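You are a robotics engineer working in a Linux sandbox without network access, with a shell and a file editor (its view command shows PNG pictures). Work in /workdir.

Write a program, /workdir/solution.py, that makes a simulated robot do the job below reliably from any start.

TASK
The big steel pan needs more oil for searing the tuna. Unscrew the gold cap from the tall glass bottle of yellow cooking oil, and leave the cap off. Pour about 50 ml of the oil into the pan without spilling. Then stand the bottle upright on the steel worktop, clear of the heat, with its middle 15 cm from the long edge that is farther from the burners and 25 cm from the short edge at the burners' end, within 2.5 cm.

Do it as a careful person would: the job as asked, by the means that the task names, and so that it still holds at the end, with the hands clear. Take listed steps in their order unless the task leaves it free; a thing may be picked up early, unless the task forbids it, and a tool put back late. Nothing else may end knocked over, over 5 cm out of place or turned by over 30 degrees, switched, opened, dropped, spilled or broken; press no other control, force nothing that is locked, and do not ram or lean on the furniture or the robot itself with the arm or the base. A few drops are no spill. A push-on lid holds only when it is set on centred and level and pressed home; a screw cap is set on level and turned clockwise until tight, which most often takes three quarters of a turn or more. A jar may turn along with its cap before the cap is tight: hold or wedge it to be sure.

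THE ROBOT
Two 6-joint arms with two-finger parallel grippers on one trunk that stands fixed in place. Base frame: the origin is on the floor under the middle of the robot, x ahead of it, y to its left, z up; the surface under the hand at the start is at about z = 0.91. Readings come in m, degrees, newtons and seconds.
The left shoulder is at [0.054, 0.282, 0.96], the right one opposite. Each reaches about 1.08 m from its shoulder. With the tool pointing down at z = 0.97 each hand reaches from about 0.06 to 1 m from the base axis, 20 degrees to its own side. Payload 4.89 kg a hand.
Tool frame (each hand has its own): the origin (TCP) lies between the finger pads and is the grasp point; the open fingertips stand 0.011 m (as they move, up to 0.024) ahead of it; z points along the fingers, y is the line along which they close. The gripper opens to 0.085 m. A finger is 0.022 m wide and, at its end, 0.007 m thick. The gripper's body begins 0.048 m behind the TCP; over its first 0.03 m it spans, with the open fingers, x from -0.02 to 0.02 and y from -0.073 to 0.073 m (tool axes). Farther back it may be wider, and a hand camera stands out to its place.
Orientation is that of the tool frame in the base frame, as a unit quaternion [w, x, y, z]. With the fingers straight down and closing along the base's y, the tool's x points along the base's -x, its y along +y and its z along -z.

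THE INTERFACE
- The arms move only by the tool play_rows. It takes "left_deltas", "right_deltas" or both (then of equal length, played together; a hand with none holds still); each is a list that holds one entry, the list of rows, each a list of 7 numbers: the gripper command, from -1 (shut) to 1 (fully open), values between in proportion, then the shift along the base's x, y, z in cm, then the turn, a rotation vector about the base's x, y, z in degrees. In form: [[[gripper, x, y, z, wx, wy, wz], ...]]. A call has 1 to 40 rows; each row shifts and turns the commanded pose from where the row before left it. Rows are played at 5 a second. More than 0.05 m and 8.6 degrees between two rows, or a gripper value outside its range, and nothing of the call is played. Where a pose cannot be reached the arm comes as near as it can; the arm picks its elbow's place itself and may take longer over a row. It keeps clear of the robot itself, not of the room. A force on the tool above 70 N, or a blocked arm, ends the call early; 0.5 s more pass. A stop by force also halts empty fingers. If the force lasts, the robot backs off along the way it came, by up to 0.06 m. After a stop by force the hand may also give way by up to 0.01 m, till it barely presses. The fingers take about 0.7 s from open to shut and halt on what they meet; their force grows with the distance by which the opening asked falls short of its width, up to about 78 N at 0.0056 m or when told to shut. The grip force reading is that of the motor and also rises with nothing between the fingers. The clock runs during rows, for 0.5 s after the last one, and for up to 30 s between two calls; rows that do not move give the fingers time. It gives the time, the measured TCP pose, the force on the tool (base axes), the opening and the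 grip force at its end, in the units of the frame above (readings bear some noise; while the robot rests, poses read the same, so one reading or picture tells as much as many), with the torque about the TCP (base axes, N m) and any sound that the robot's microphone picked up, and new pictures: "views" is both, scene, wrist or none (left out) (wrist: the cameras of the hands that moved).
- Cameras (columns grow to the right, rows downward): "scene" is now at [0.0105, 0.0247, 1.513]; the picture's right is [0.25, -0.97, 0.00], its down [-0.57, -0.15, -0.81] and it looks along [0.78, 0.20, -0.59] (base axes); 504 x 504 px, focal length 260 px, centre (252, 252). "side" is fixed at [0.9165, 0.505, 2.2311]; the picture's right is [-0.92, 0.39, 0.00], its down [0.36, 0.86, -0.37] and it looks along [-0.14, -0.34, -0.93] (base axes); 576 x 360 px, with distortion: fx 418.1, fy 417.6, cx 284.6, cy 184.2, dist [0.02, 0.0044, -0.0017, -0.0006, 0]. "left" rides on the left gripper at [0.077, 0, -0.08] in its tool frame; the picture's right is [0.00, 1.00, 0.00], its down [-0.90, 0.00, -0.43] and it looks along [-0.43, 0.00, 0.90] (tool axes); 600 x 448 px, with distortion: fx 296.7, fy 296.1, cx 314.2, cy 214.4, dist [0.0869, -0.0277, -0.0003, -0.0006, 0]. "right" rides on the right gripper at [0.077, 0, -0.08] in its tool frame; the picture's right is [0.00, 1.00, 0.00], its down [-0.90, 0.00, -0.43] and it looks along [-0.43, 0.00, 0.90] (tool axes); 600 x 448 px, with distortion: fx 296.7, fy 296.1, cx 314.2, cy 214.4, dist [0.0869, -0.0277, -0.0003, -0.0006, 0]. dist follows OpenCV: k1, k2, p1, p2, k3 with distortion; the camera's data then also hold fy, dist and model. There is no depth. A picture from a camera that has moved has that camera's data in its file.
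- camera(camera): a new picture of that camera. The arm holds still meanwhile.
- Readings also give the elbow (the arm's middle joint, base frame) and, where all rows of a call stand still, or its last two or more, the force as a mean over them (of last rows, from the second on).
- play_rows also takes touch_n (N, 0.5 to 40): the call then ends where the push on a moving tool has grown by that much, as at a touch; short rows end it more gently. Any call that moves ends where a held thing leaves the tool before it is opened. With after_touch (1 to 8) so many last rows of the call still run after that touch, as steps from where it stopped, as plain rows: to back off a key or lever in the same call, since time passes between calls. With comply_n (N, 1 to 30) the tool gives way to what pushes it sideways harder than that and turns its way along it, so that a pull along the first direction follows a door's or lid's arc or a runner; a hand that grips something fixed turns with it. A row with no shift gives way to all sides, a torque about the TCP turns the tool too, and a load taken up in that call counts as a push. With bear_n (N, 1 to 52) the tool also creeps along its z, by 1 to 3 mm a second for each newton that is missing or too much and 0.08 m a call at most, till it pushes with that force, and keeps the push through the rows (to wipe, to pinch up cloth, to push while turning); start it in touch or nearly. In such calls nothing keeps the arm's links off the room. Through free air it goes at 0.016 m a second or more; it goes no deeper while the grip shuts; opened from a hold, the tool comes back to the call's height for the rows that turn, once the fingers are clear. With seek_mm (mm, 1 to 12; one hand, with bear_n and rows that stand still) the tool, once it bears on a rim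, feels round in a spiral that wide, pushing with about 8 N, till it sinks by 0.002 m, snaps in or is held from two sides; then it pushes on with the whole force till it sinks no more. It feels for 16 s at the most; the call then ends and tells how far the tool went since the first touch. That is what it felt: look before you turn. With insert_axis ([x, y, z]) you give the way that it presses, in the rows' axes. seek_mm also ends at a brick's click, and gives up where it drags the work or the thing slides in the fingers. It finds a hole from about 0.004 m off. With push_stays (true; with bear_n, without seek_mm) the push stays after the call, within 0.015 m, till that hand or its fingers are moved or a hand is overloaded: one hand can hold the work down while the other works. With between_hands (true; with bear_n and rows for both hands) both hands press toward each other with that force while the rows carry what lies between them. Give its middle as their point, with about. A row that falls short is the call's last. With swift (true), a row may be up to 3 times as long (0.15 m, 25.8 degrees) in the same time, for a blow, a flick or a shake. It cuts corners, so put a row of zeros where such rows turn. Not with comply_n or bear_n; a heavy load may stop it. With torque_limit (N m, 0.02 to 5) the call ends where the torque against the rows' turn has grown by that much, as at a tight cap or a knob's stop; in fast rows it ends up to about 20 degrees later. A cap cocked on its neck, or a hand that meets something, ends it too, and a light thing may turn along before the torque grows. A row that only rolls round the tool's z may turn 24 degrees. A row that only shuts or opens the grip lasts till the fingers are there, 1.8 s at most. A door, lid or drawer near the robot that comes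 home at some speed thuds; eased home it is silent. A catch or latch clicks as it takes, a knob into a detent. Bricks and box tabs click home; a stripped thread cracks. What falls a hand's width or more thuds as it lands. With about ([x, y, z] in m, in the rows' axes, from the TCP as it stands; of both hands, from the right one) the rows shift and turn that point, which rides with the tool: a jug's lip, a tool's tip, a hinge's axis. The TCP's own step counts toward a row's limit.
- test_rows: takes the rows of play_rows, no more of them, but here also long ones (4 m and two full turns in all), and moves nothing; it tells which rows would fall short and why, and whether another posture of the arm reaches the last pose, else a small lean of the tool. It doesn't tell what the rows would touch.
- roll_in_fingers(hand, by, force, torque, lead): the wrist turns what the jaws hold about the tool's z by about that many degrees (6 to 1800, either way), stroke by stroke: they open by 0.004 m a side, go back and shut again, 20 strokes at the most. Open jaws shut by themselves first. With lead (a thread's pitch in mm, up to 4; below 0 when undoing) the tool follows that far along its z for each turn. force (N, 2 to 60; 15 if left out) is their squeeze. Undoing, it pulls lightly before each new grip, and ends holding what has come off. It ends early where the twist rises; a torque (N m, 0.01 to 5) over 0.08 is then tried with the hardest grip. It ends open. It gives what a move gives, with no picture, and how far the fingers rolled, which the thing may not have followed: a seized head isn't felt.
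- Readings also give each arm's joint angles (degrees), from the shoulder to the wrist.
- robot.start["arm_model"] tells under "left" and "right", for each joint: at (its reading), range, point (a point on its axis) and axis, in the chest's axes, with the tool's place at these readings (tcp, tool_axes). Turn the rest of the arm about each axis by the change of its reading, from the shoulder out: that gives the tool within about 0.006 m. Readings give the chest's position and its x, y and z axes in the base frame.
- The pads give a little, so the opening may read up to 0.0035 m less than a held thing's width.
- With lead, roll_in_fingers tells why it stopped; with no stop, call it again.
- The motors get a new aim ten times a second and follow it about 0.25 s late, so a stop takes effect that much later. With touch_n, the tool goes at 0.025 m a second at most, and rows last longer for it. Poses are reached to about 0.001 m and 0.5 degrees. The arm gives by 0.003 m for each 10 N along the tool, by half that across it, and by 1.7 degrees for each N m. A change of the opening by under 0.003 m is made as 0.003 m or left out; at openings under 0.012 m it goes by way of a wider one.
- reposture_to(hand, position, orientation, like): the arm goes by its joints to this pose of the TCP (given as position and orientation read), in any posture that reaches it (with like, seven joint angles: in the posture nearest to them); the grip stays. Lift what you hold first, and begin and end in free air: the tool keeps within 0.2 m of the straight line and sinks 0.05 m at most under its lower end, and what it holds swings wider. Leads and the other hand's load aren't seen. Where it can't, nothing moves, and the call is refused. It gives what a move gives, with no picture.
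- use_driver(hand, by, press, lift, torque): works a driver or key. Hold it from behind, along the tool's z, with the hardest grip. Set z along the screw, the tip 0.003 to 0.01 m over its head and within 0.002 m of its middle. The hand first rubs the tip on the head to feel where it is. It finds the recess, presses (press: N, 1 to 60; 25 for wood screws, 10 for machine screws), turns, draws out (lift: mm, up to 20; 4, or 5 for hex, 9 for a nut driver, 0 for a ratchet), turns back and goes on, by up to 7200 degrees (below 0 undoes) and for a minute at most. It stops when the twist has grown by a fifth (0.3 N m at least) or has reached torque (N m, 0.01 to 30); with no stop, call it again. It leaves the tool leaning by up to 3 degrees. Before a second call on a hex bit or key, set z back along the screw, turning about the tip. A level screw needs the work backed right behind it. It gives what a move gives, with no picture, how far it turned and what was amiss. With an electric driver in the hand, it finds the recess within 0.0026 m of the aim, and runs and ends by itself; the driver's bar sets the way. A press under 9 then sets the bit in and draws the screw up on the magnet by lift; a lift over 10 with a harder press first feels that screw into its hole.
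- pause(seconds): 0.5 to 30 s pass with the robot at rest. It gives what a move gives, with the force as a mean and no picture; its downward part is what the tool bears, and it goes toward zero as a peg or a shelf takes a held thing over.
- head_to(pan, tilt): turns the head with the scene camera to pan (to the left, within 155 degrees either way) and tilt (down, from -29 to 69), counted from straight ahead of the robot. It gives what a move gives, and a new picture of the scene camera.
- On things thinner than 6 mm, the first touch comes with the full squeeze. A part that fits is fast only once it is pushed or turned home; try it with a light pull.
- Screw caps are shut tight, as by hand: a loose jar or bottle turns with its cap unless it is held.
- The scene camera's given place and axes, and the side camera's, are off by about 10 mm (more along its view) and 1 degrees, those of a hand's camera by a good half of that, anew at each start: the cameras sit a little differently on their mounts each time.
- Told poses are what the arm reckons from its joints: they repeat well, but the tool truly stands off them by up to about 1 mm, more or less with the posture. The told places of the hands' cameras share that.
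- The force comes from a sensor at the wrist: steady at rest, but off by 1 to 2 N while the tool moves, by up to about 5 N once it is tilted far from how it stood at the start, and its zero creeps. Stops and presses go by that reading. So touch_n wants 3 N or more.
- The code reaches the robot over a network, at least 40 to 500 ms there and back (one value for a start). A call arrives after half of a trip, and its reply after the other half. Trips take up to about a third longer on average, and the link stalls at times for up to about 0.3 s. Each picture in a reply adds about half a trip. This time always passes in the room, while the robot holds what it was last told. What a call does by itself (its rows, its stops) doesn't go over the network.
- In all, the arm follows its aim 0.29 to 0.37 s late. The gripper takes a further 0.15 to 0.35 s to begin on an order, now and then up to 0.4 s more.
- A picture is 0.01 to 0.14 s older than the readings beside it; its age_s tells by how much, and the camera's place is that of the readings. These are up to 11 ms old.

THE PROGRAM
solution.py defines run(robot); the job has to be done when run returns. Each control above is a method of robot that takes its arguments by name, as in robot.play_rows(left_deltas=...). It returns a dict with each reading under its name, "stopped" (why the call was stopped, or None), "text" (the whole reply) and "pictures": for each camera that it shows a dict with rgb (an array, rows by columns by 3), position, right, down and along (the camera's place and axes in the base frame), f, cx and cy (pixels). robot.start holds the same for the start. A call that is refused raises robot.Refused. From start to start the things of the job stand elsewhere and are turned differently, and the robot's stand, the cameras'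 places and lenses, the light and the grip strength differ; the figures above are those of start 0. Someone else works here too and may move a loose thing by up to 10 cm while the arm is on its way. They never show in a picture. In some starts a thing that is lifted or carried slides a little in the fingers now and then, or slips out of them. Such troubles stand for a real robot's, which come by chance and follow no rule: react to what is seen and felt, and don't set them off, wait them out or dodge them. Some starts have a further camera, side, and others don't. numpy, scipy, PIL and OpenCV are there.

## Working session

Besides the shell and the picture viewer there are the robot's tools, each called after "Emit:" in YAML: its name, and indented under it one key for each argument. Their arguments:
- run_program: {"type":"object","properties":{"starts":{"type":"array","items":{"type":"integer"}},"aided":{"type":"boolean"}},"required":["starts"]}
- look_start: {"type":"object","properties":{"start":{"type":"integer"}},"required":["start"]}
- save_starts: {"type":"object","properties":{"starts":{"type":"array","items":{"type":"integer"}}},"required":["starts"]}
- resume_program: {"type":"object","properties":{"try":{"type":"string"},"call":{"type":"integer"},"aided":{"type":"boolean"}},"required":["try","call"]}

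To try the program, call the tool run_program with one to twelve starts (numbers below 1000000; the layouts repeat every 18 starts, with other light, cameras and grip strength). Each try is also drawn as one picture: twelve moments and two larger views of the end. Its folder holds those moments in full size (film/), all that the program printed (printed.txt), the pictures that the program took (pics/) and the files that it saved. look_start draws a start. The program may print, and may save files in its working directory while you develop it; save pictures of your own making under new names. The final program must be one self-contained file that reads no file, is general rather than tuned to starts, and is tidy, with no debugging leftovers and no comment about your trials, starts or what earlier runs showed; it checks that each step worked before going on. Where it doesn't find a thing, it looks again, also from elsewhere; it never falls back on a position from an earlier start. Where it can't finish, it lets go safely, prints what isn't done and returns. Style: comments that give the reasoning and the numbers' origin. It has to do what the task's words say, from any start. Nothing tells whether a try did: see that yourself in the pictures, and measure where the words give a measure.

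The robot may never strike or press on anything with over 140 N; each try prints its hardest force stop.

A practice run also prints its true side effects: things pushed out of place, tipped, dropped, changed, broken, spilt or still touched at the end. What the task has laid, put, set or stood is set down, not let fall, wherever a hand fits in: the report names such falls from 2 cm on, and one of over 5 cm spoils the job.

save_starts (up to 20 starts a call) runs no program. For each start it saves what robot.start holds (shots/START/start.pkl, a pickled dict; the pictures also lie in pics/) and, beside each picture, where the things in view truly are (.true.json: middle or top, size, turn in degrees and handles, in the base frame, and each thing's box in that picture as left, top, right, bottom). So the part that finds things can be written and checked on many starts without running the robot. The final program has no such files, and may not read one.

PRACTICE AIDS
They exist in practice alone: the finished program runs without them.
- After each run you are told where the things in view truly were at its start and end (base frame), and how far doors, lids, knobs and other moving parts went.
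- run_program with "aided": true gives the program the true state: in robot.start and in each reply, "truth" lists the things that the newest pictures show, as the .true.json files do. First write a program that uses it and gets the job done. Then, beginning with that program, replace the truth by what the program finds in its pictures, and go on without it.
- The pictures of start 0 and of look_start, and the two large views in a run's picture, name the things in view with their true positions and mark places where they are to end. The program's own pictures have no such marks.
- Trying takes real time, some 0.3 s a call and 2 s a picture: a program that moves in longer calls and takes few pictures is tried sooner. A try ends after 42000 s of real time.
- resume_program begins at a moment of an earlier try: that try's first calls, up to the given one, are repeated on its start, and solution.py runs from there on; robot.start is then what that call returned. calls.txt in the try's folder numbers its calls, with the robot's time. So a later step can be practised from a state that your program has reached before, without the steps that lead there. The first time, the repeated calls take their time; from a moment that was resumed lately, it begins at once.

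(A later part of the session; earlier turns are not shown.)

View /workdir/tmp/m_scene0.png

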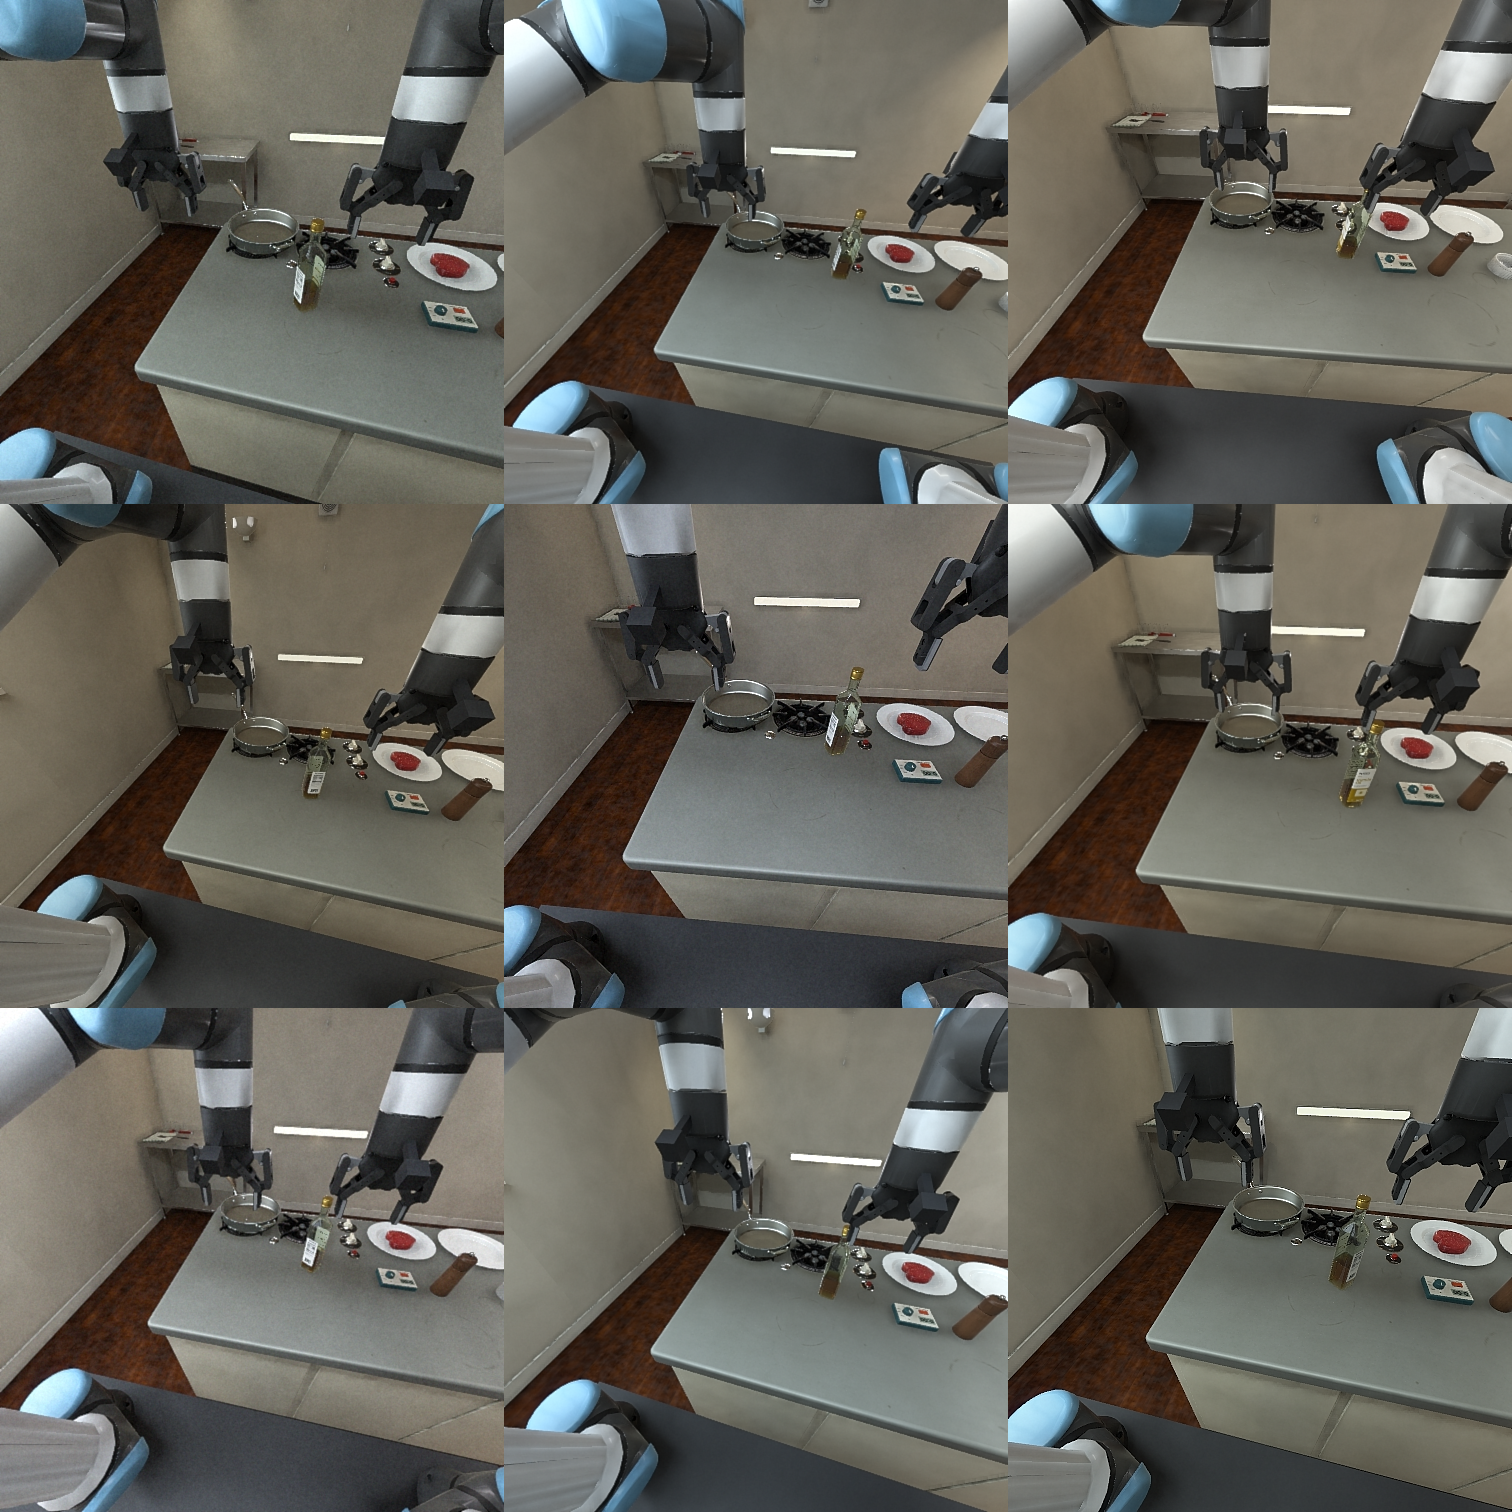

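View /workdir/tmp/m_scene1.png

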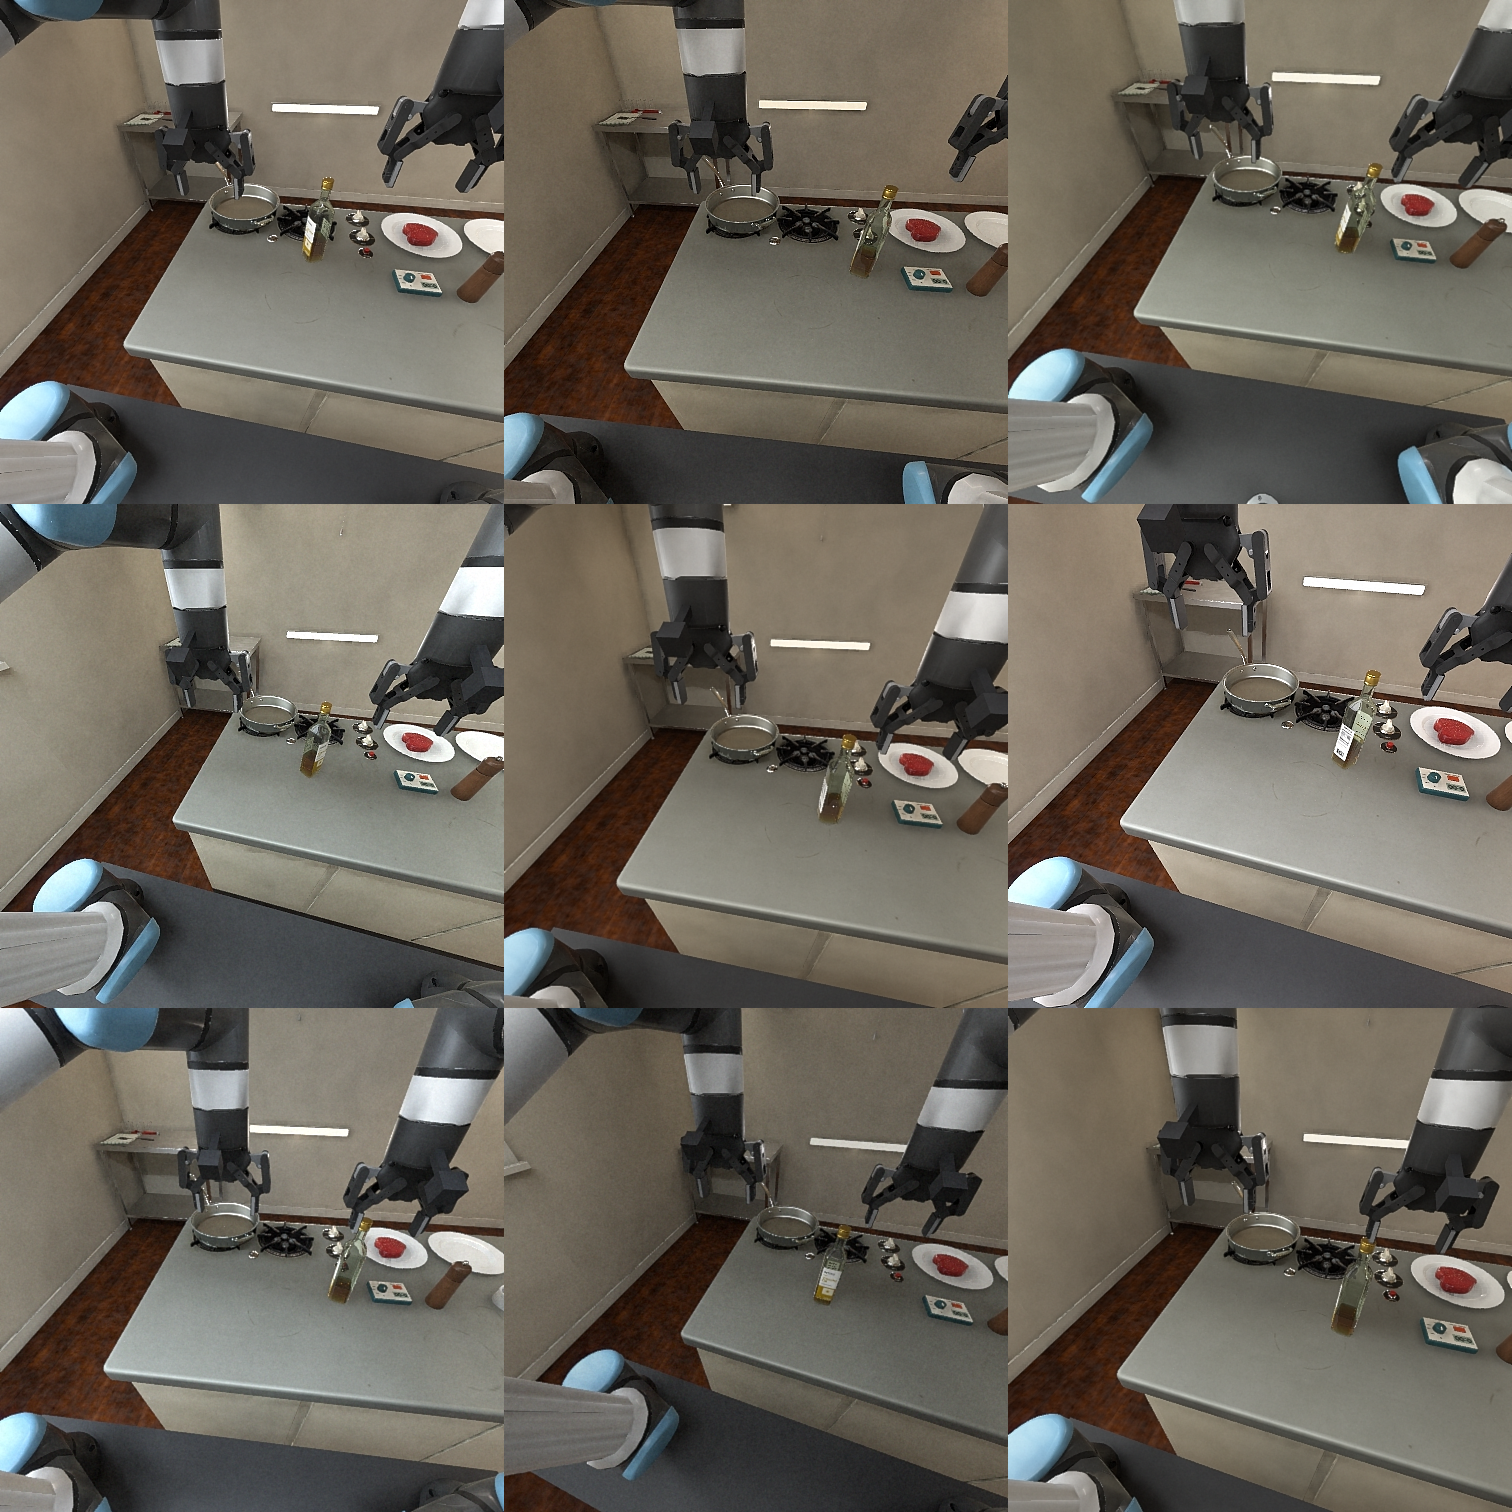

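View /workdir/tmp/m_side0.png

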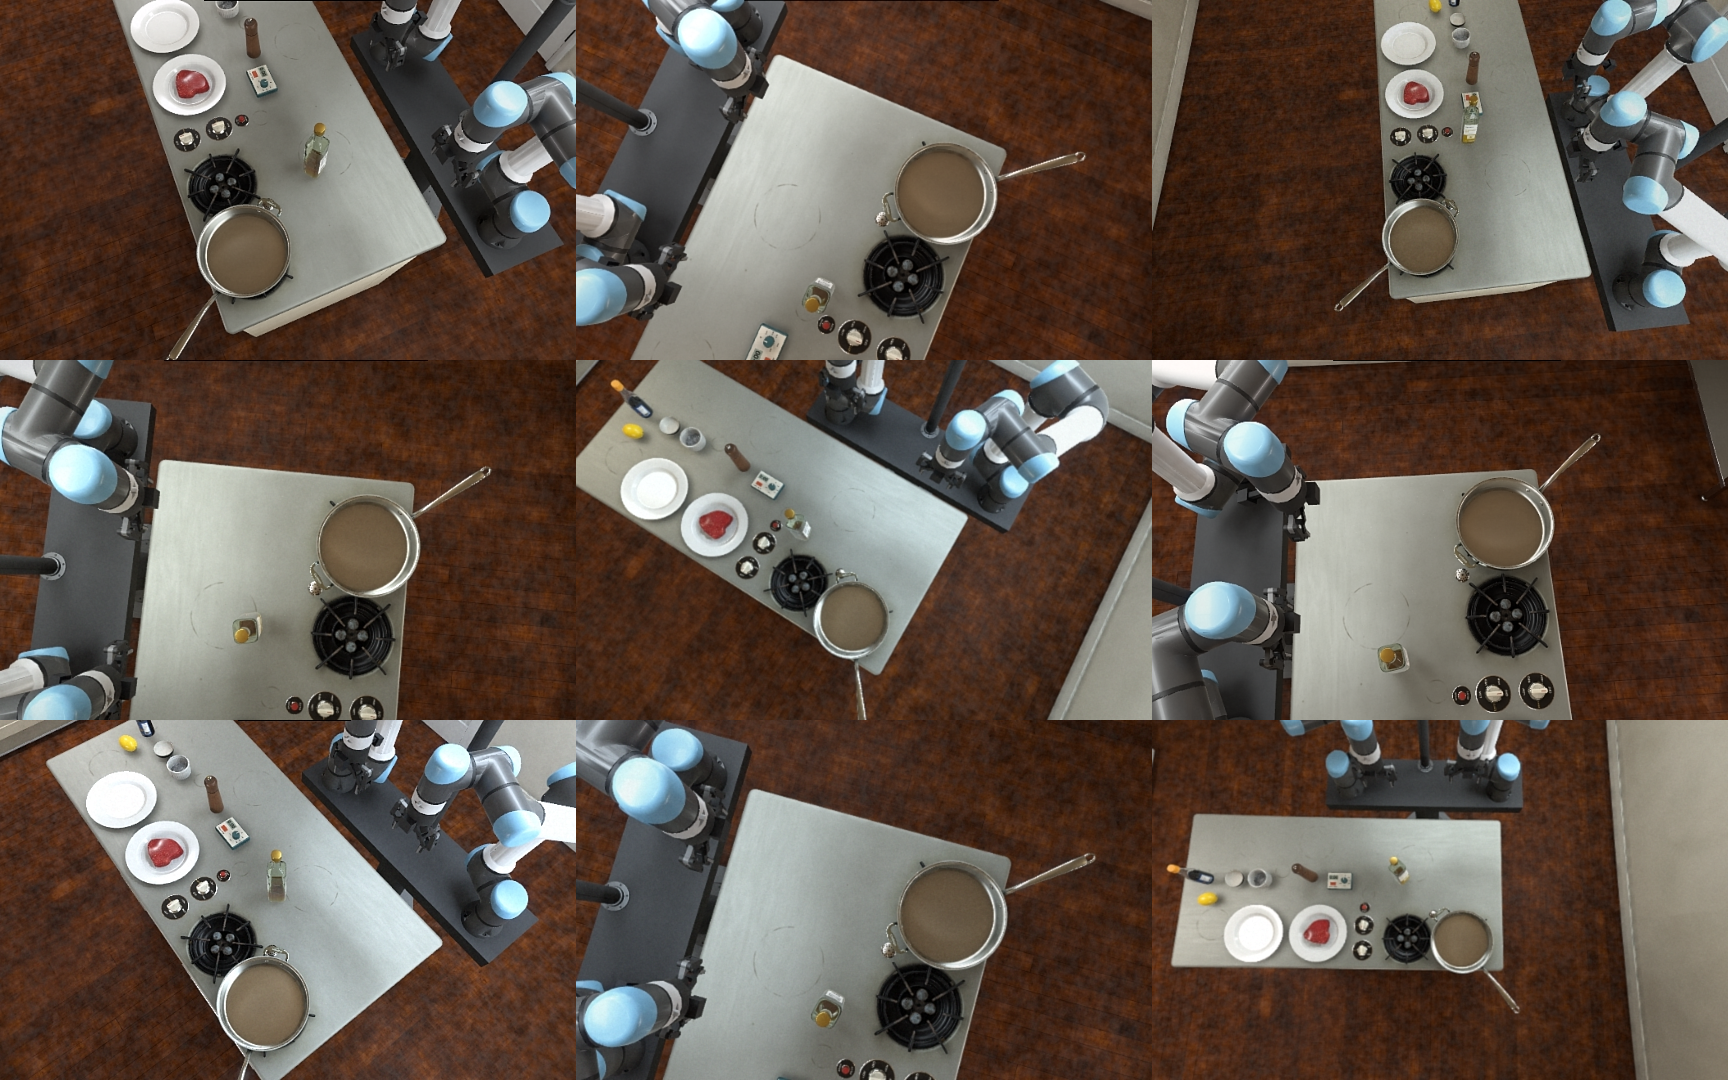

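View /workdir/tmp/m_side1.png

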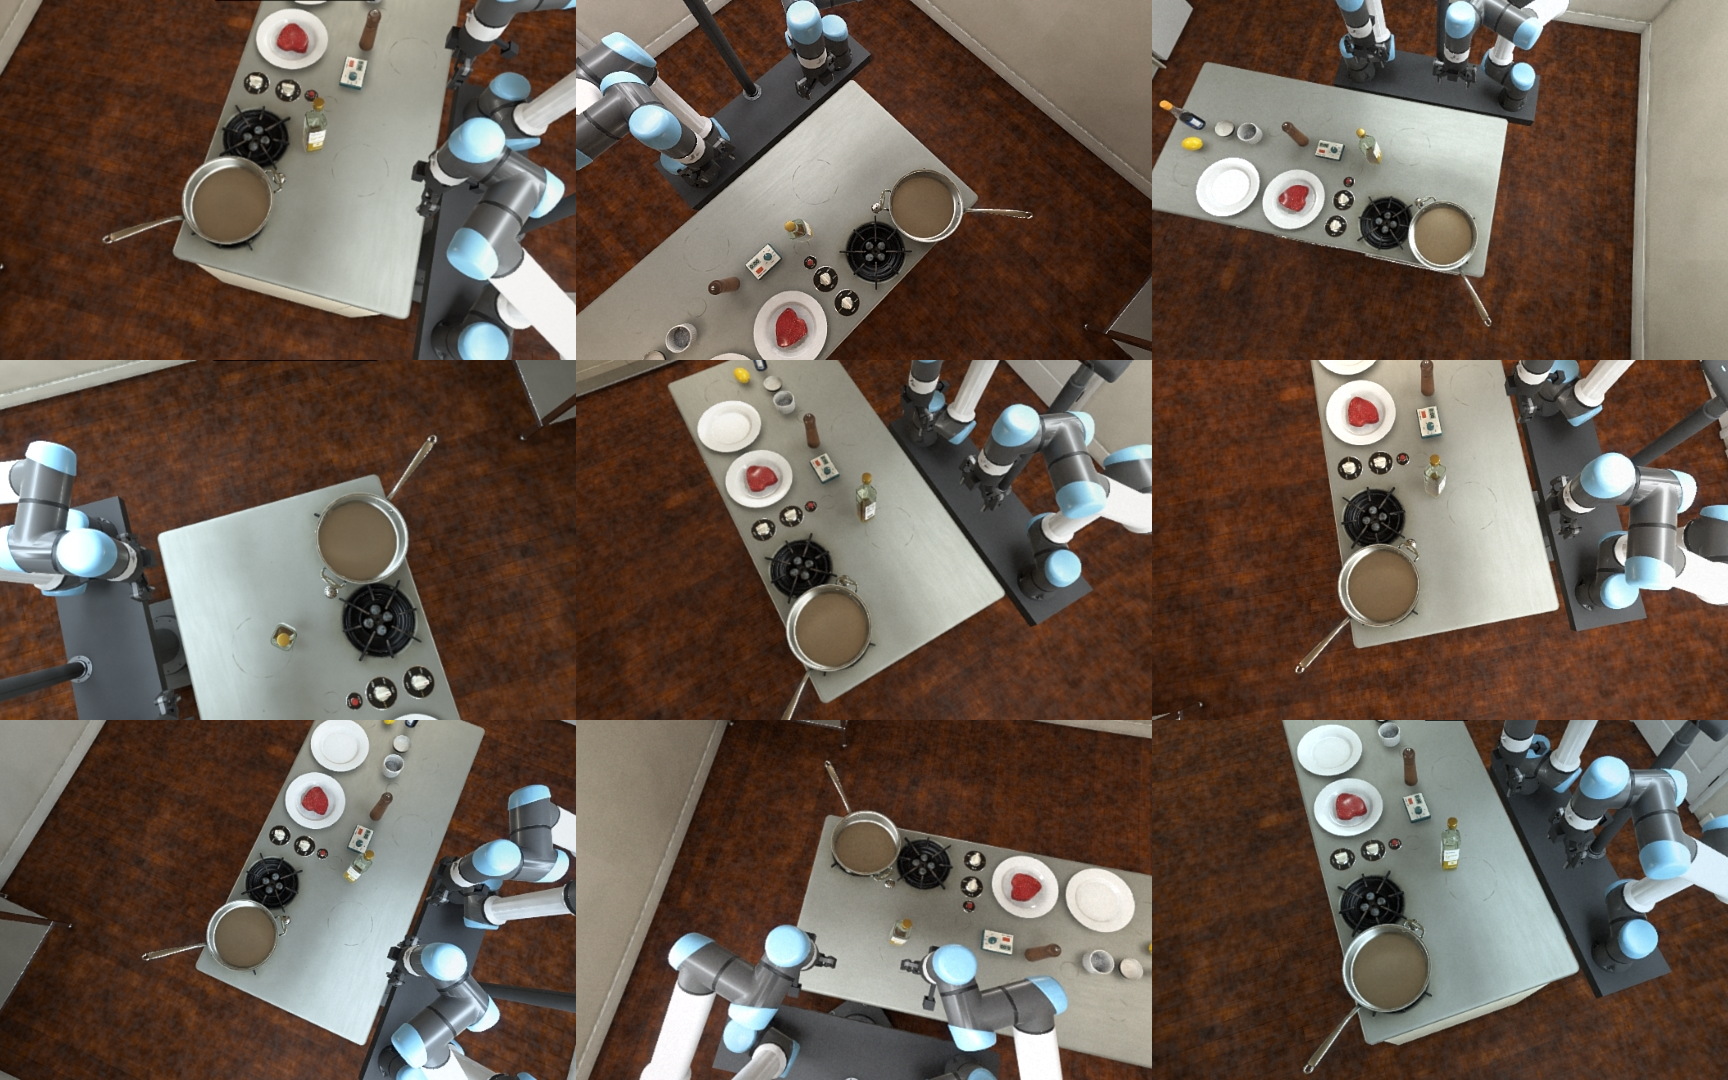

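```bash
cd /workdir && python3 -c "
import json,pickle
for i in range(18):
    s=pickle.load(open(f'shots/{i}/start.pkl','rb'))
    print(i,s['left_position'],s['right_position'],s['head pan, tilt'],s['chest position'],list(s['pictures']), s['left_joint angles'],s['right_joint angles'])
    seen={}
    for c in ('scene','side','left','right'):
        try:
            for t in json.load(open(f'shots/{i}/pics/000_{c}.true.json'))['things']: seen[t['name']]=t
        except Exception as e: print(e)
    for n,t in seen.items():
        t.pop('box',None); print('    ',t)
"
```

```text
0 [0.3894, 0.2701, 1.3085] [0.3786, -0.0865, 1.3088] [14.4, 36.3] [0.0001, -0.0001, 0.96] ['scene', 'right', 'left', 'side'] [2.7, -15.2, 0.0, 77.8, 62.5, 89.9, 2.7] [29.4, -1.9, 0.0, 66.8, 64.9, 90.0, 29.4]
     {'name': 'canola oil bottle', 'centre': [0.595, 0.002, 1.054], 'size': [0.062, 0.062, 0.288], 'yaw': 33.0, 'tilt': 0, 'foot_top_z': [0.91, 1.198]}
     {'name': 'saute pan', 'centre': [0.992, 0.256, 0.993], 'size': [0.55, 0.28, 0.123], 'yaw': 38.0, 'tilt': 0, 'foot_top_z': [0.932, 1.055], 'handles': [[1.128, 0.361, 1.038]]}
     {'name': 'island back strip', 'top': [0.42, -0.38, 0.91], 'size': [1.48, 0.23], 'yaw': 90.0}
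     {'name': 'lid', 'centre': [0.595, 0.002, 1.191], 'size': [0.033, 0.033, 0.02], 'yaw': 33.0, 'tilt': 0, 'foot_top_z': [1.181, 1.201]}
1 [0.3674, 0.1242, 1.3083] [0.3805, -0.2835, 1.3087] [7.7, 38.2] [-0.0001, -0.0, 0.96] ['scene', 'right', 'left', 'side'] [25.6, -6.5, 0.0, 71.1, 64.5, 90.0, 25.6] [0.5, -17.0, 0.0, 79.0, 61.9, 90.0, 0.5]
     {'name': 'canola oil bottle', 'centre': [0.658, -0.24, 1.054], 'size': [0.062, 0.062, 0.288], 'yaw': 0.0, 'tilt': 0, 'foot_top_z': [0.91, 1.198]}
     {'name': 'saute pan', 'centre': [0.942, 0.206, 0.993], 'size': [0.55, 0.28, 0.123], 'yaw': 38.0, 'tilt': 0, 'foot_top_z': [0.932, 1.055], 'handles': [[1.078, 0.311, 1.038]]}
     {'name': 'island back strip', 'top': [0.37, -0.43, 0.91], 'size': [1.48, 0.23], 'yaw': 90.0}
     {'name': 'lid', 'centre': [0.658, -0.24, 1.191], 'size': [0.033, 0.033, 0.02], 'yaw': 0.0, 'tilt': 0, 'foot_top_z': [1.181, 1.201]}
     {'name': 'timer dial', 'centre': [0.58, -0.424, 0.941], 'handles': [[0.58, -0.424, 0.942]], 'moves': 'turns', 'axis': [0.0, 0.0, -1.0], 'pivot': [0.58, -0.424, 0.932], 'now': 0.0, 'shut_open': [0.0, 240.0]}
2 [0.3827, 0.0583, 1.3086] [0.3323, -0.2004, 1.3092] [3.5, 44.6] [0.0001, 0.0001, 0.96] ['scene', 'right', 'left', 'side'] [32.2, 1.4, 0.0, 63.6, 65.0, 89.9, 32.1] [16.3, -16.9, 0.0, 78.8, 62.0, 90.0, 16.3]
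     {'name': 'canola oil bottle', 'centre': [0.623, -0.28, 1.054], 'size': [0.062, 0.062, 0.288], 'yaw': 176.0, 'tilt': 0, 'foot_top_z': [0.91, 1.198]}
     {'name': 'saute pan', 'centre': [0.942, 0.206, 0.993], 'size': [0.55, 0.28, 0.123], 'yaw': 38.0, 'tilt': 0, 'foot_top_z': [0.932, 1.055], 'handles': [[1.077, 0.312, 1.038]]}
     {'name': 'island back strip', 'top': [0.37, -0.43, 0.91], 'size': [1.48, 0.23], 'yaw': 90.0}
     {'name': 'lid', 'centre': [0.623, -0.28, 1.191], 'size': [0.033, 0.033, 0.02], 'yaw': 176.0, 'tilt': 0, 'foot_top_z': [1.181, 1.201]}
3 [0.3559, 0.1543, 1.3612] [0.3402, -0.188, 1.3089] [11.1, 39.2] [0.0, -0.0001, 0.9599] ['scene', 'right', 'left', 'side'] [22.2, -6.7, 0.0, 62.3, 55.7, 90.0, 22.2] [18.0, -15.0, 0.0, 77.6, 62.6, 90.0, 18.1]
     {'name': 'canola oil bottle', 'centre': [0.561, -0.105, 1.054], 'size': [0.062, 0.062, 0.288], 'yaw': 101.0, 'tilt': 0, 'foot_top_z': [0.91, 1.198]}
     {'name': 'saute pan', 'centre': [0.942, 0.206, 0.993], 'size': [0.55, 0.28, 0.123], 'yaw': 38.0, 'tilt': 0, 'foot_top_z': [0.932, 1.055], 'handles': [[1.078, 0.311, 1.038]]}
     {'name': 'island back strip', 'top': [0.37, -0.43, 0.91], 'size': [1.48, 0.23], 'yaw': 90.0}
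     {'name': 'lid', 'centre': [0.561, -0.105, 1.191], 'size': [0.033, 0.033, 0.02], 'yaw': 101.0, 'tilt': 0, 'foot_top_z': [1.181, 1.201]}
4 [0.3607, 0.142, 1.3091] [0.3266, -0.2097, 1.3669] [4.9, 43.2] [0.0, 0.0, 0.9599] ['scene', 'right', 'left', 'side'] [23.6, -8.9, 0.0, 73.0, 64.1, 90.0, 23.6] [15.0, -13.7, 0.0, 66.7, 52.9, 90.0, 14.9]
     {'name': 'canola oil bottle', 'centre': [0.674, -0.212, 1.054], 'size': [0.062, 0.062, 0.288], 'yaw': 15.0, 'tilt': 0, 'foot_top_z': [0.91, 1.198]}
     {'name': 'saute pan', 'centre': [0.942, 0.206, 0.993], 'size': [0.55, 0.28, 0.123], 'yaw': 38.0, 'tilt': 0, 'foot_top_z': [0.932, 1.055], 'handles': [[1.077, 0.312, 1.038]]}
     {'name': 'island back strip', 'top': [0.37, -0.43, 0.91], 'size': [1.48, 0.23], 'yaw': 90.0}
     {'name': 'lid', 'centre': [0.674, -0.212, 1.191], 'size': [0.033, 0.033, 0.02], 'yaw': 15.0, 'tilt': 0, 'foot_top_z': [1.181, 1.201]}
5 [0.3804, 0.075, 1.3092] [0.3491, -0.1698, 1.3087] [5.5, 40.1] [0.0001, 0.0001, 0.9599] ['scene', 'right', 'left', 'side'] [30.6, -0.5, 0.0, 65.4, 65.0, 90.0, 30.7] [20.3, -12.5, 0.0, 75.9, 63.3, 90.0, 20.4]
     {'name': 'canola oil bottle', 'centre': [0.536, -0.222, 1.054], 'size': [0.062, 0.062, 0.288], 'yaw': -80.0, 'tilt': 0, 'foot_top_z': [0.91, 1.198]}
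     {'name': 'saute pan', 'centre': [0.942, 0.206, 0.993], 'size': [0.55, 0.28, 0.123], 'yaw': 38.0, 'tilt': 0, 'foot_top_z': [0.932, 1.055], 'handles': [[1.077, 0.312, 1.038]]}
     {'name': 'island back strip', 'top': [0.37, -0.43, 0.91], 'size': [1.48, 0.23], 'yaw': 90.0}
     {'name': 'lid', 'centre': [0.536, -0.222, 1.191], 'size': [0.033, 0.033, 0.02], 'yaw': -80.0, 'tilt': 0, 'foot_top_z': [1.181, 1.201]}
6 [0.3669, 0.1274, 1.3084] [0.3697, -0.1175, 1.3086] [10.7, 42.2] [0.0, -0.0001, 0.9599] ['scene', 'right', 'left', 'side'] [25.2, -6.9, 0.0, 71.5, 64.5, 90.0, 25.3] [26.3, -5.7, 0.0, 70.4, 64.6, 90.0, 26.3]
     {'name': 'canola oil bottle', 'centre': [0.646, -0.095, 1.054], 'size': [0.062, 0.062, 0.288], 'yaw': 53.0, 'tilt': 0, 'foot_top_z': [0.91, 1.198]}
     {'name': 'saute pan', 'centre': [0.992, 0.256, 0.993], 'size': [0.55, 0.28, 0.123], 'yaw': 38.0, 'tilt': 0, 'foot_top_z': [0.932, 1.055], 'handles': [[1.128, 0.361, 1.038]]}
     {'name': 'island back strip', 'top': [0.42, -0.38, 0.91], 'size': [1.48, 0.23], 'yaw': 90.0}
     {'name': 'lid', 'centre': [0.646, -0.095, 1.191], 'size': [0.033, 0.033, 0.02], 'yaw': 53.0, 'tilt': 0, 'foot_top_z': [1.181, 1.201]}
7 [0.3415, 0.1839, 1.3607] [0.371, -0.1146, 1.3091] [13.9, 38.7] [-0.0002, 0.0001, 0.96] ['scene', 'right', 'left', 'side'] [18.6, -10.7, 0.0, 65.7, 55.0, 90.0, 18.6] [26.6, -5.4, 0.0, 70.1, 64.7, 90.0, 26.5]
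     {'name': 'canola oil bottle', 'centre': [0.623, -0.115, 1.054], 'size': [0.062, 0.062, 0.288], 'yaw': -12.0, 'tilt': 0, 'foot_top_z': [0.91, 1.198]}
     {'name': 'saute pan', 'centre': [0.942, 0.256, 0.993], 'size': [0.55, 0.28, 0.123], 'yaw': 38.0, 'tilt': 0, 'foot_top_z': [0.932, 1.055], 'handles': [[1.077, 0.362, 1.038]]}
     {'name': 'island back strip', 'top': [0.37, -0.38, 0.91], 'size': [1.48, 0.23], 'yaw': 90.0}
     {'name': 'lid', 'centre': [0.623, -0.115, 1.191], 'size': [0.033, 0.033, 0.02], 'yaw': -12.0, 'tilt': 0, 'foot_top_z': [1.181, 1.201]}
8 [0.3492, 0.1692, 1.3425] [0.3625, -0.1389, 1.3312] [12.5, 41.4] [0.0001, 0.0, 0.9601] ['scene', 'right', 'left', 'side'] [20.4, -10.1, 0.0, 68.4, 58.2, 90.0, 20.4] [24.0, -7.0, 0.0, 67.8, 60.8, 90.0, 23.9]
     {'name': 'canola oil bottle', 'centre': [0.607, -0.096, 1.054], 'size': [0.062, 0.062, 0.288], 'yaw': 139.0, 'tilt': 0, 'foot_top_z': [0.91, 1.198]}
     {'name': 'saute pan', 'centre': [0.992, 0.256, 0.993], 'size': [0.55, 0.28, 0.123], 'yaw': 38.0, 'tilt': 0, 'foot_top_z': [0.932, 1.055], 'handles': [[1.128, 0.361, 1.038]]}
     {'name': 'island back strip', 'top': [0.42, -0.38, 0.91], 'size': [1.48, 0.23], 'yaw': 90.0}
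     {'name': 'lid', 'centre': [0.607, -0.096, 1.191], 'size': [0.033, 0.033, 0.02], 'yaw': 139.0, 'tilt': 0, 'foot_top_z': [1.181, 1.201]}
9 [0.3603, 0.1426, 1.3093] [0.3497, -0.168, 1.3542] [9.5, 43.6] [0.0002, -0.0, 0.96] ['scene', 'right', 'left', 'side'] [23.6, -9.0, 0.0, 73.1, 64.1, 89.9, 23.6] [20.6, -9.1, 0.0, 65.5, 56.5, 90.0, 20.5]
     {'name': 'canola oil bottle', 'centre': [0.658, -0.086, 1.054], 'size': [0.062, 0.062, 0.288], 'yaw': -153.0, 'tilt': 0, 'foot_top_z': [0.91, 1.198]}
     {'name': 'saute pan', 'centre': [0.942, 0.256, 0.993], 'size': [0.55, 0.28, 0.123], 'yaw': 38.0, 'tilt': 0, 'foot_top_z': [0.932, 1.055], 'handles': [[1.077, 0.362, 1.038]]}
     {'name': 'island back strip', 'top': [0.37, -0.38, 0.91], 'size': [1.48, 0.23], 'yaw': 90.0}
     {'name': 'lid', 'centre': [0.658, -0.086, 1.191], 'size': [0.033, 0.033, 0.02], 'yaw': -153.0, 'tilt': 0, 'foot_top_z': [1.181, 1.201]}
10 [0.3761, 0.0959, 1.309] [0.3785, -0.2858, 1.3442] [4.5, 41.7] [0.0, -0.0, 0.9599] ['scene', 'right', 'left', 'side'] [28.5, -3.0, 0.0, 67.9, 64.9, 90.0, 28.5] [0.0, -14.8, 0.0, 71.5, 56.6, 90.0, 0.1]
     {'name': 'canola oil bottle', 'centre': [0.609, -0.264, 1.054], 'size': [0.062, 0.062, 0.288], 'yaw': 157.0, 'tilt': 0, 'foot_top_z': [0.91, 1.198]}
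     {'name': 'saute pan', 'centre': [0.942, 0.206, 0.993], 'size': [0.55, 0.28, 0.123], 'yaw': 38.0, 'tilt': 0, 'foot_top_z': [0.932, 1.055], 'handles': [[1.078, 0.311, 1.038]]}
     {'name': 'island back strip', 'top': [0.37, -0.43, 0.91], 'size': [1.48, 0.23], 'yaw': 90.0}
     {'name': 'lid', 'centre': [0.609, -0.264, 1.191], 'size': [0.033, 0.033, 0.02], 'yaw': 157.0, 'tilt': 0, 'foot_top_z': [1.181, 1.201]}
11 [0.367, 0.1259, 1.3087] [0.3432, -0.1813, 1.309] [8.3, 48.2] [-0.0002, -0.0, 0.96] ['scene', 'right', 'left', 'side'] [25.4, -6.8, 0.0, 71.2, 64.5, 90.0, 25.4] [18.9, -14.1, 0.0, 77.0, 62.9, 90.0, 18.8]
     {'name': 'canola oil bottle', 'centre': [0.574, -0.184, 1.054], 'size': [0.062, 0.062, 0.288], 'yaw': -177.0, 'tilt': 0, 'foot_top_z': [0.91, 1.198]}
     {'name': 'saute pan', 'centre': [0.942, 0.256, 0.993], 'size': [0.55, 0.28, 0.123], 'yaw': 38.0, 'tilt': 0, 'foot_top_z': [0.932, 1.055], 'handles': [[1.077, 0.362, 1.038]]}
     {'name': 'island back strip', 'top': [0.37, -0.38, 0.91], 'size': [1.48, 0.23], 'yaw': 90.0}
     {'name': 'lid', 'centre': [0.574, -0.184, 1.191], 'size': [0.033, 0.033, 0.02], 'yaw': -177.0, 'tilt': 0, 'foot_top_z': [1.181, 1.201]}
12 [0.3484, 0.1704, 1.3089] [0.3492, -0.1687, 1.309] [12.6, 42.1] [0.0001, 0.0001, 0.9599] ['scene', 'right', 'left', 'side'] [20.3, -12.6, 0.0, 75.9, 63.2, 90.0, 20.3] [20.5, -12.4, 0.0, 75.7, 63.3, 90.0, 20.5]
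     {'name': 'canola oil bottle', 'centre': [0.606, -0.073, 1.054], 'size': [0.062, 0.062, 0.288], 'yaw': -42.0, 'tilt': 0, 'foot_top_z': [0.91, 1.198]}
     {'name': 'saute pan', 'centre': [0.992, 0.206, 0.993], 'size': [0.55, 0.28, 0.123], 'yaw': 38.0, 'tilt': 0, 'foot_top_z': [0.932, 1.055], 'handles': [[1.128, 0.311, 1.038]]}
     {'name': 'island back strip', 'top': [0.42, -0.43, 0.91], 'size': [1.48, 0.23], 'yaw': 90.0}
     {'name': 'lid', 'centre': [0.606, -0.073, 1.191], 'size': [0.033, 0.033, 0.02], 'yaw': -42.0, 'tilt': 0, 'foot_top_z': [1.181, 1.201]}
13 [0.3626, 0.1384, 1.3584] [0.346, -0.1751, 1.3091] [8.9, 37.8] [0.0001, 0.0, 0.9601] ['scene', 'right', 'left', 'side'] [24.0, -4.8, 0.0, 61.2, 56.4, 90.0, 24.1] [19.7, -13.3, 0.0, 76.4, 63.1, 90.0, 19.7]
     {'name': 'canola oil bottle', 'centre': [0.537, -0.133, 1.054], 'size': [0.062, 0.062, 0.288], 'yaw': 4.0, 'tilt': 0, 'foot_top_z': [0.91, 1.198]}
     {'name': 'saute pan', 'centre': [0.942, 0.256, 0.993], 'size': [0.55, 0.28, 0.123], 'yaw': 38.0, 'tilt': 0, 'foot_top_z': [0.932, 1.055], 'handles': [[1.078, 0.361, 1.038]]}
     {'name': 'island back strip', 'top': [0.37, -0.38, 0.91], 'size': [1.48, 0.23], 'yaw': 90.0}
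     {'name': 'lid', 'centre': [0.537, -0.133, 1.191], 'size': [0.033, 0.033, 0.02], 'yaw': 4.0, 'tilt': 0, 'foot_top_z': [1.181, 1.201]}
14 [0.3444, 0.1791, 1.3673] [0.3554, -0.1574, 1.3087] [14.3, 44.6] [0.0001, -0.0, 0.9599] ['scene', 'right', 'left', 'side'] [19.2, -9.4, 0.0, 63.5, 54.1, 90.0, 19.1] [21.8, -10.8, 0.0, 74.6, 63.8, 90.0, 21.9]
     {'name': 'canola oil bottle', 'centre': [0.607, -0.085, 1.054], 'size': [0.062, 0.062, 0.288], 'yaw': 48.0, 'tilt': 0, 'foot_top_z': [0.91, 1.198]}
     {'name': 'saute pan', 'centre': [0.942, 0.306, 0.993], 'size': [0.55, 0.28, 0.123], 'yaw': 38.0, 'tilt': 0, 'foot_top_z': [0.932, 1.055], 'handles': [[1.077, 0.412, 1.038]]}
     {'name': 'island back strip', 'top': [0.37, -0.33, 0.91], 'size': [1.48, 0.23], 'yaw': 90.0}
     {'name': 'lid', 'centre': [0.607, -0.085, 1.191], 'size': [0.033, 0.033, 0.02], 'yaw': 48.0, 'tilt': 0, 'foot_top_z': [1.181, 1.201]}
15 [0.3784, 0.0849, 1.3094] [0.3464, -0.1745, 1.3088] [6.3, 41.2] [-0.0, -0.0001, 0.96] ['scene', 'right', 'left', 'side'] [29.6, -1.7, 0.0, 66.6, 64.9, 90.0, 29.6] [19.8, -13.2, 0.0, 76.3, 63.1, 90.0, 19.8]
     {'name': 'canola oil bottle', 'centre': [0.554, -0.233, 1.054], 'size': [0.062, 0.062, 0.288], 'yaw': 162.0, 'tilt': 0, 'foot_top_z': [0.91, 1.198]}
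     {'name': 'saute pan', 'centre': [0.942, 0.256, 0.993], 'size': [0.55, 0.28, 0.123], 'yaw': 38.0, 'tilt': 0, 'foot_top_z': [0.932, 1.055], 'handles': [[1.077, 0.362, 1.038]]}
     {'name': 'island back strip', 'top': [0.37, -0.38, 0.91], 'size': [1.48, 0.23], 'yaw': 90.0}
     {'name': 'lid', 'centre': [0.554, -0.233, 1.191], 'size': [0.033, 0.033, 0.02], 'yaw': 162.0, 'tilt': 0, 'foot_top_z': [1.181, 1.201]}
16 [0.3355, 0.195, 1.3372] [0.3706, -0.1164, 1.3084] [17.6, 41.6] [0.0001, -0.0001, 0.9599] ['scene', 'right', 'left', 'side'] [17.1, -14.1, 0.0, 72.2, 58.1, 90.0, 17.2] [26.4, -5.6, 0.0, 70.3, 64.7, 90.0, 26.4]
     {'name': 'canola oil bottle', 'centre': [0.516, -0.056, 1.054], 'size': [0.062, 0.062, 0.288], 'yaw': -93.0, 'tilt': 0, 'foot_top_z': [0.91, 1.198]}
     {'name': 'saute pan', 'centre': [0.942, 0.206, 0.993], 'size': [0.55, 0.28, 0.123], 'yaw': 38.0, 'tilt': 0, 'foot_top_z': [0.932, 1.055], 'handles': [[1.077, 0.312, 1.038]]}
     {'name': 'island back strip', 'top': [0.37, -0.43, 0.91], 'size': [1.48, 0.23], 'yaw': 90.0}
     {'name': 'lid', 'centre': [0.516, -0.056, 1.191], 'size': [0.033, 0.033, 0.02], 'yaw': -93.0, 'tilt': 0, 'foot_top_z': [1.181, 1.201]}
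17 [0.3435, 0.1815, 1.3475] [0.3759, -0.0928, 1.3088] [15.3, 37.0] [0.0001, 0.0001, 0.9601] ['scene', 'right', 'left', 'side'] [18.9, -11.3, 0.0, 68.4, 57.1, 90.0, 19.0] [28.9, -2.7, 0.0, 67.6, 64.8, 90.0, 28.7]
     {'name': 'canola oil bottle', 'centre': [0.539, -0.076, 1.054], 'size': [0.062, 0.062, 0.288], 'yaw': 169.0, 'tilt': 0, 'foot_top_z': [0.91, 1.198]}
     {'name': 'saute pan', 'centre': [0.942, 0.306, 0.993], 'size': [0.55, 0.28, 0.123], 'yaw': 38.0, 'tilt': 0, 'foot_top_z': [0.932, 1.055], 'handles': [[1.078, 0.411, 1.038]]}
     {'name': 'island back strip', 'top': [0.37, -0.33, 0.91], 'size': [1.48, 0.23], 'yaw': 90.0}
     {'name': 'lid', 'centre': [0.539, -0.076, 1.191], 'size': [0.033, 0.033, 0.02], 'yaw': 169.0, 'tilt': 0, 'foot_top_z': [1.181, 1.201]}
```

```bash
cd /workdir && python3 -c "
from PIL import Image
import json
M=Image.new('RGB',(1500,1000))
k=0
for i,c in [(0,'left'),(0,'right'),(5,'right'),(13,'right'),(16,'right'),(16,'left')]:
    t=[t for t in json.load(open(f'shots/{i}/pics/000_{c}.true.json'))['things'] if 'bottle' in t['name']][0]
    l,tp,r,b=t['box']; cx,cy=(l+r)//2,(tp+b)//2+15
    im=Image.open(f'shots/{i}/pics/000_{c}.png').crop((cx-110,cy-110,cx+110,cy+110)).resize((500,500),Image.LANCZOS)
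    M.paste(im,(500*(k%3),500*(k//3)));k+=1
M.save('tmp/a.png')
"; cat shots/0/pics/000_right.true.json
```

```text
{"time_s": 0.0, "things": [{"name": "canola oil bottle", "centre": [0.595, 0.002, 1.054], "size": [0.062, 0.062, 0.288], "yaw": 33.0, "tilt": 0, "foot_top_z": [0.91, 1.198], "box": [338, 227, 410, 378]}, {"name": "saute pan", "centre": [0.992, 0.256, 0.993], "size": [0.55, 0.28, 0.123], "yaw": 38.0, "tilt": 0, "foot_top_z": [0.932, 1.055], "handles": [[1.128, 0.361, 1.038]], "box": [377, 333, 474, 447]}, {"name": "island back strip", "top": [0.42, -0.38, 0.91], "size": [1.48, 0.23], "yaw": 90.0}, {"name": "lid", "centre": [0.595, 0.002, 1.191], "size": [0.033, 0.033, 0.02], "yaw": 33.0, "tilt": 0, "foot_top_z": [1.181, 1.201], "box": [380, 366, 418, 411]}]}
```

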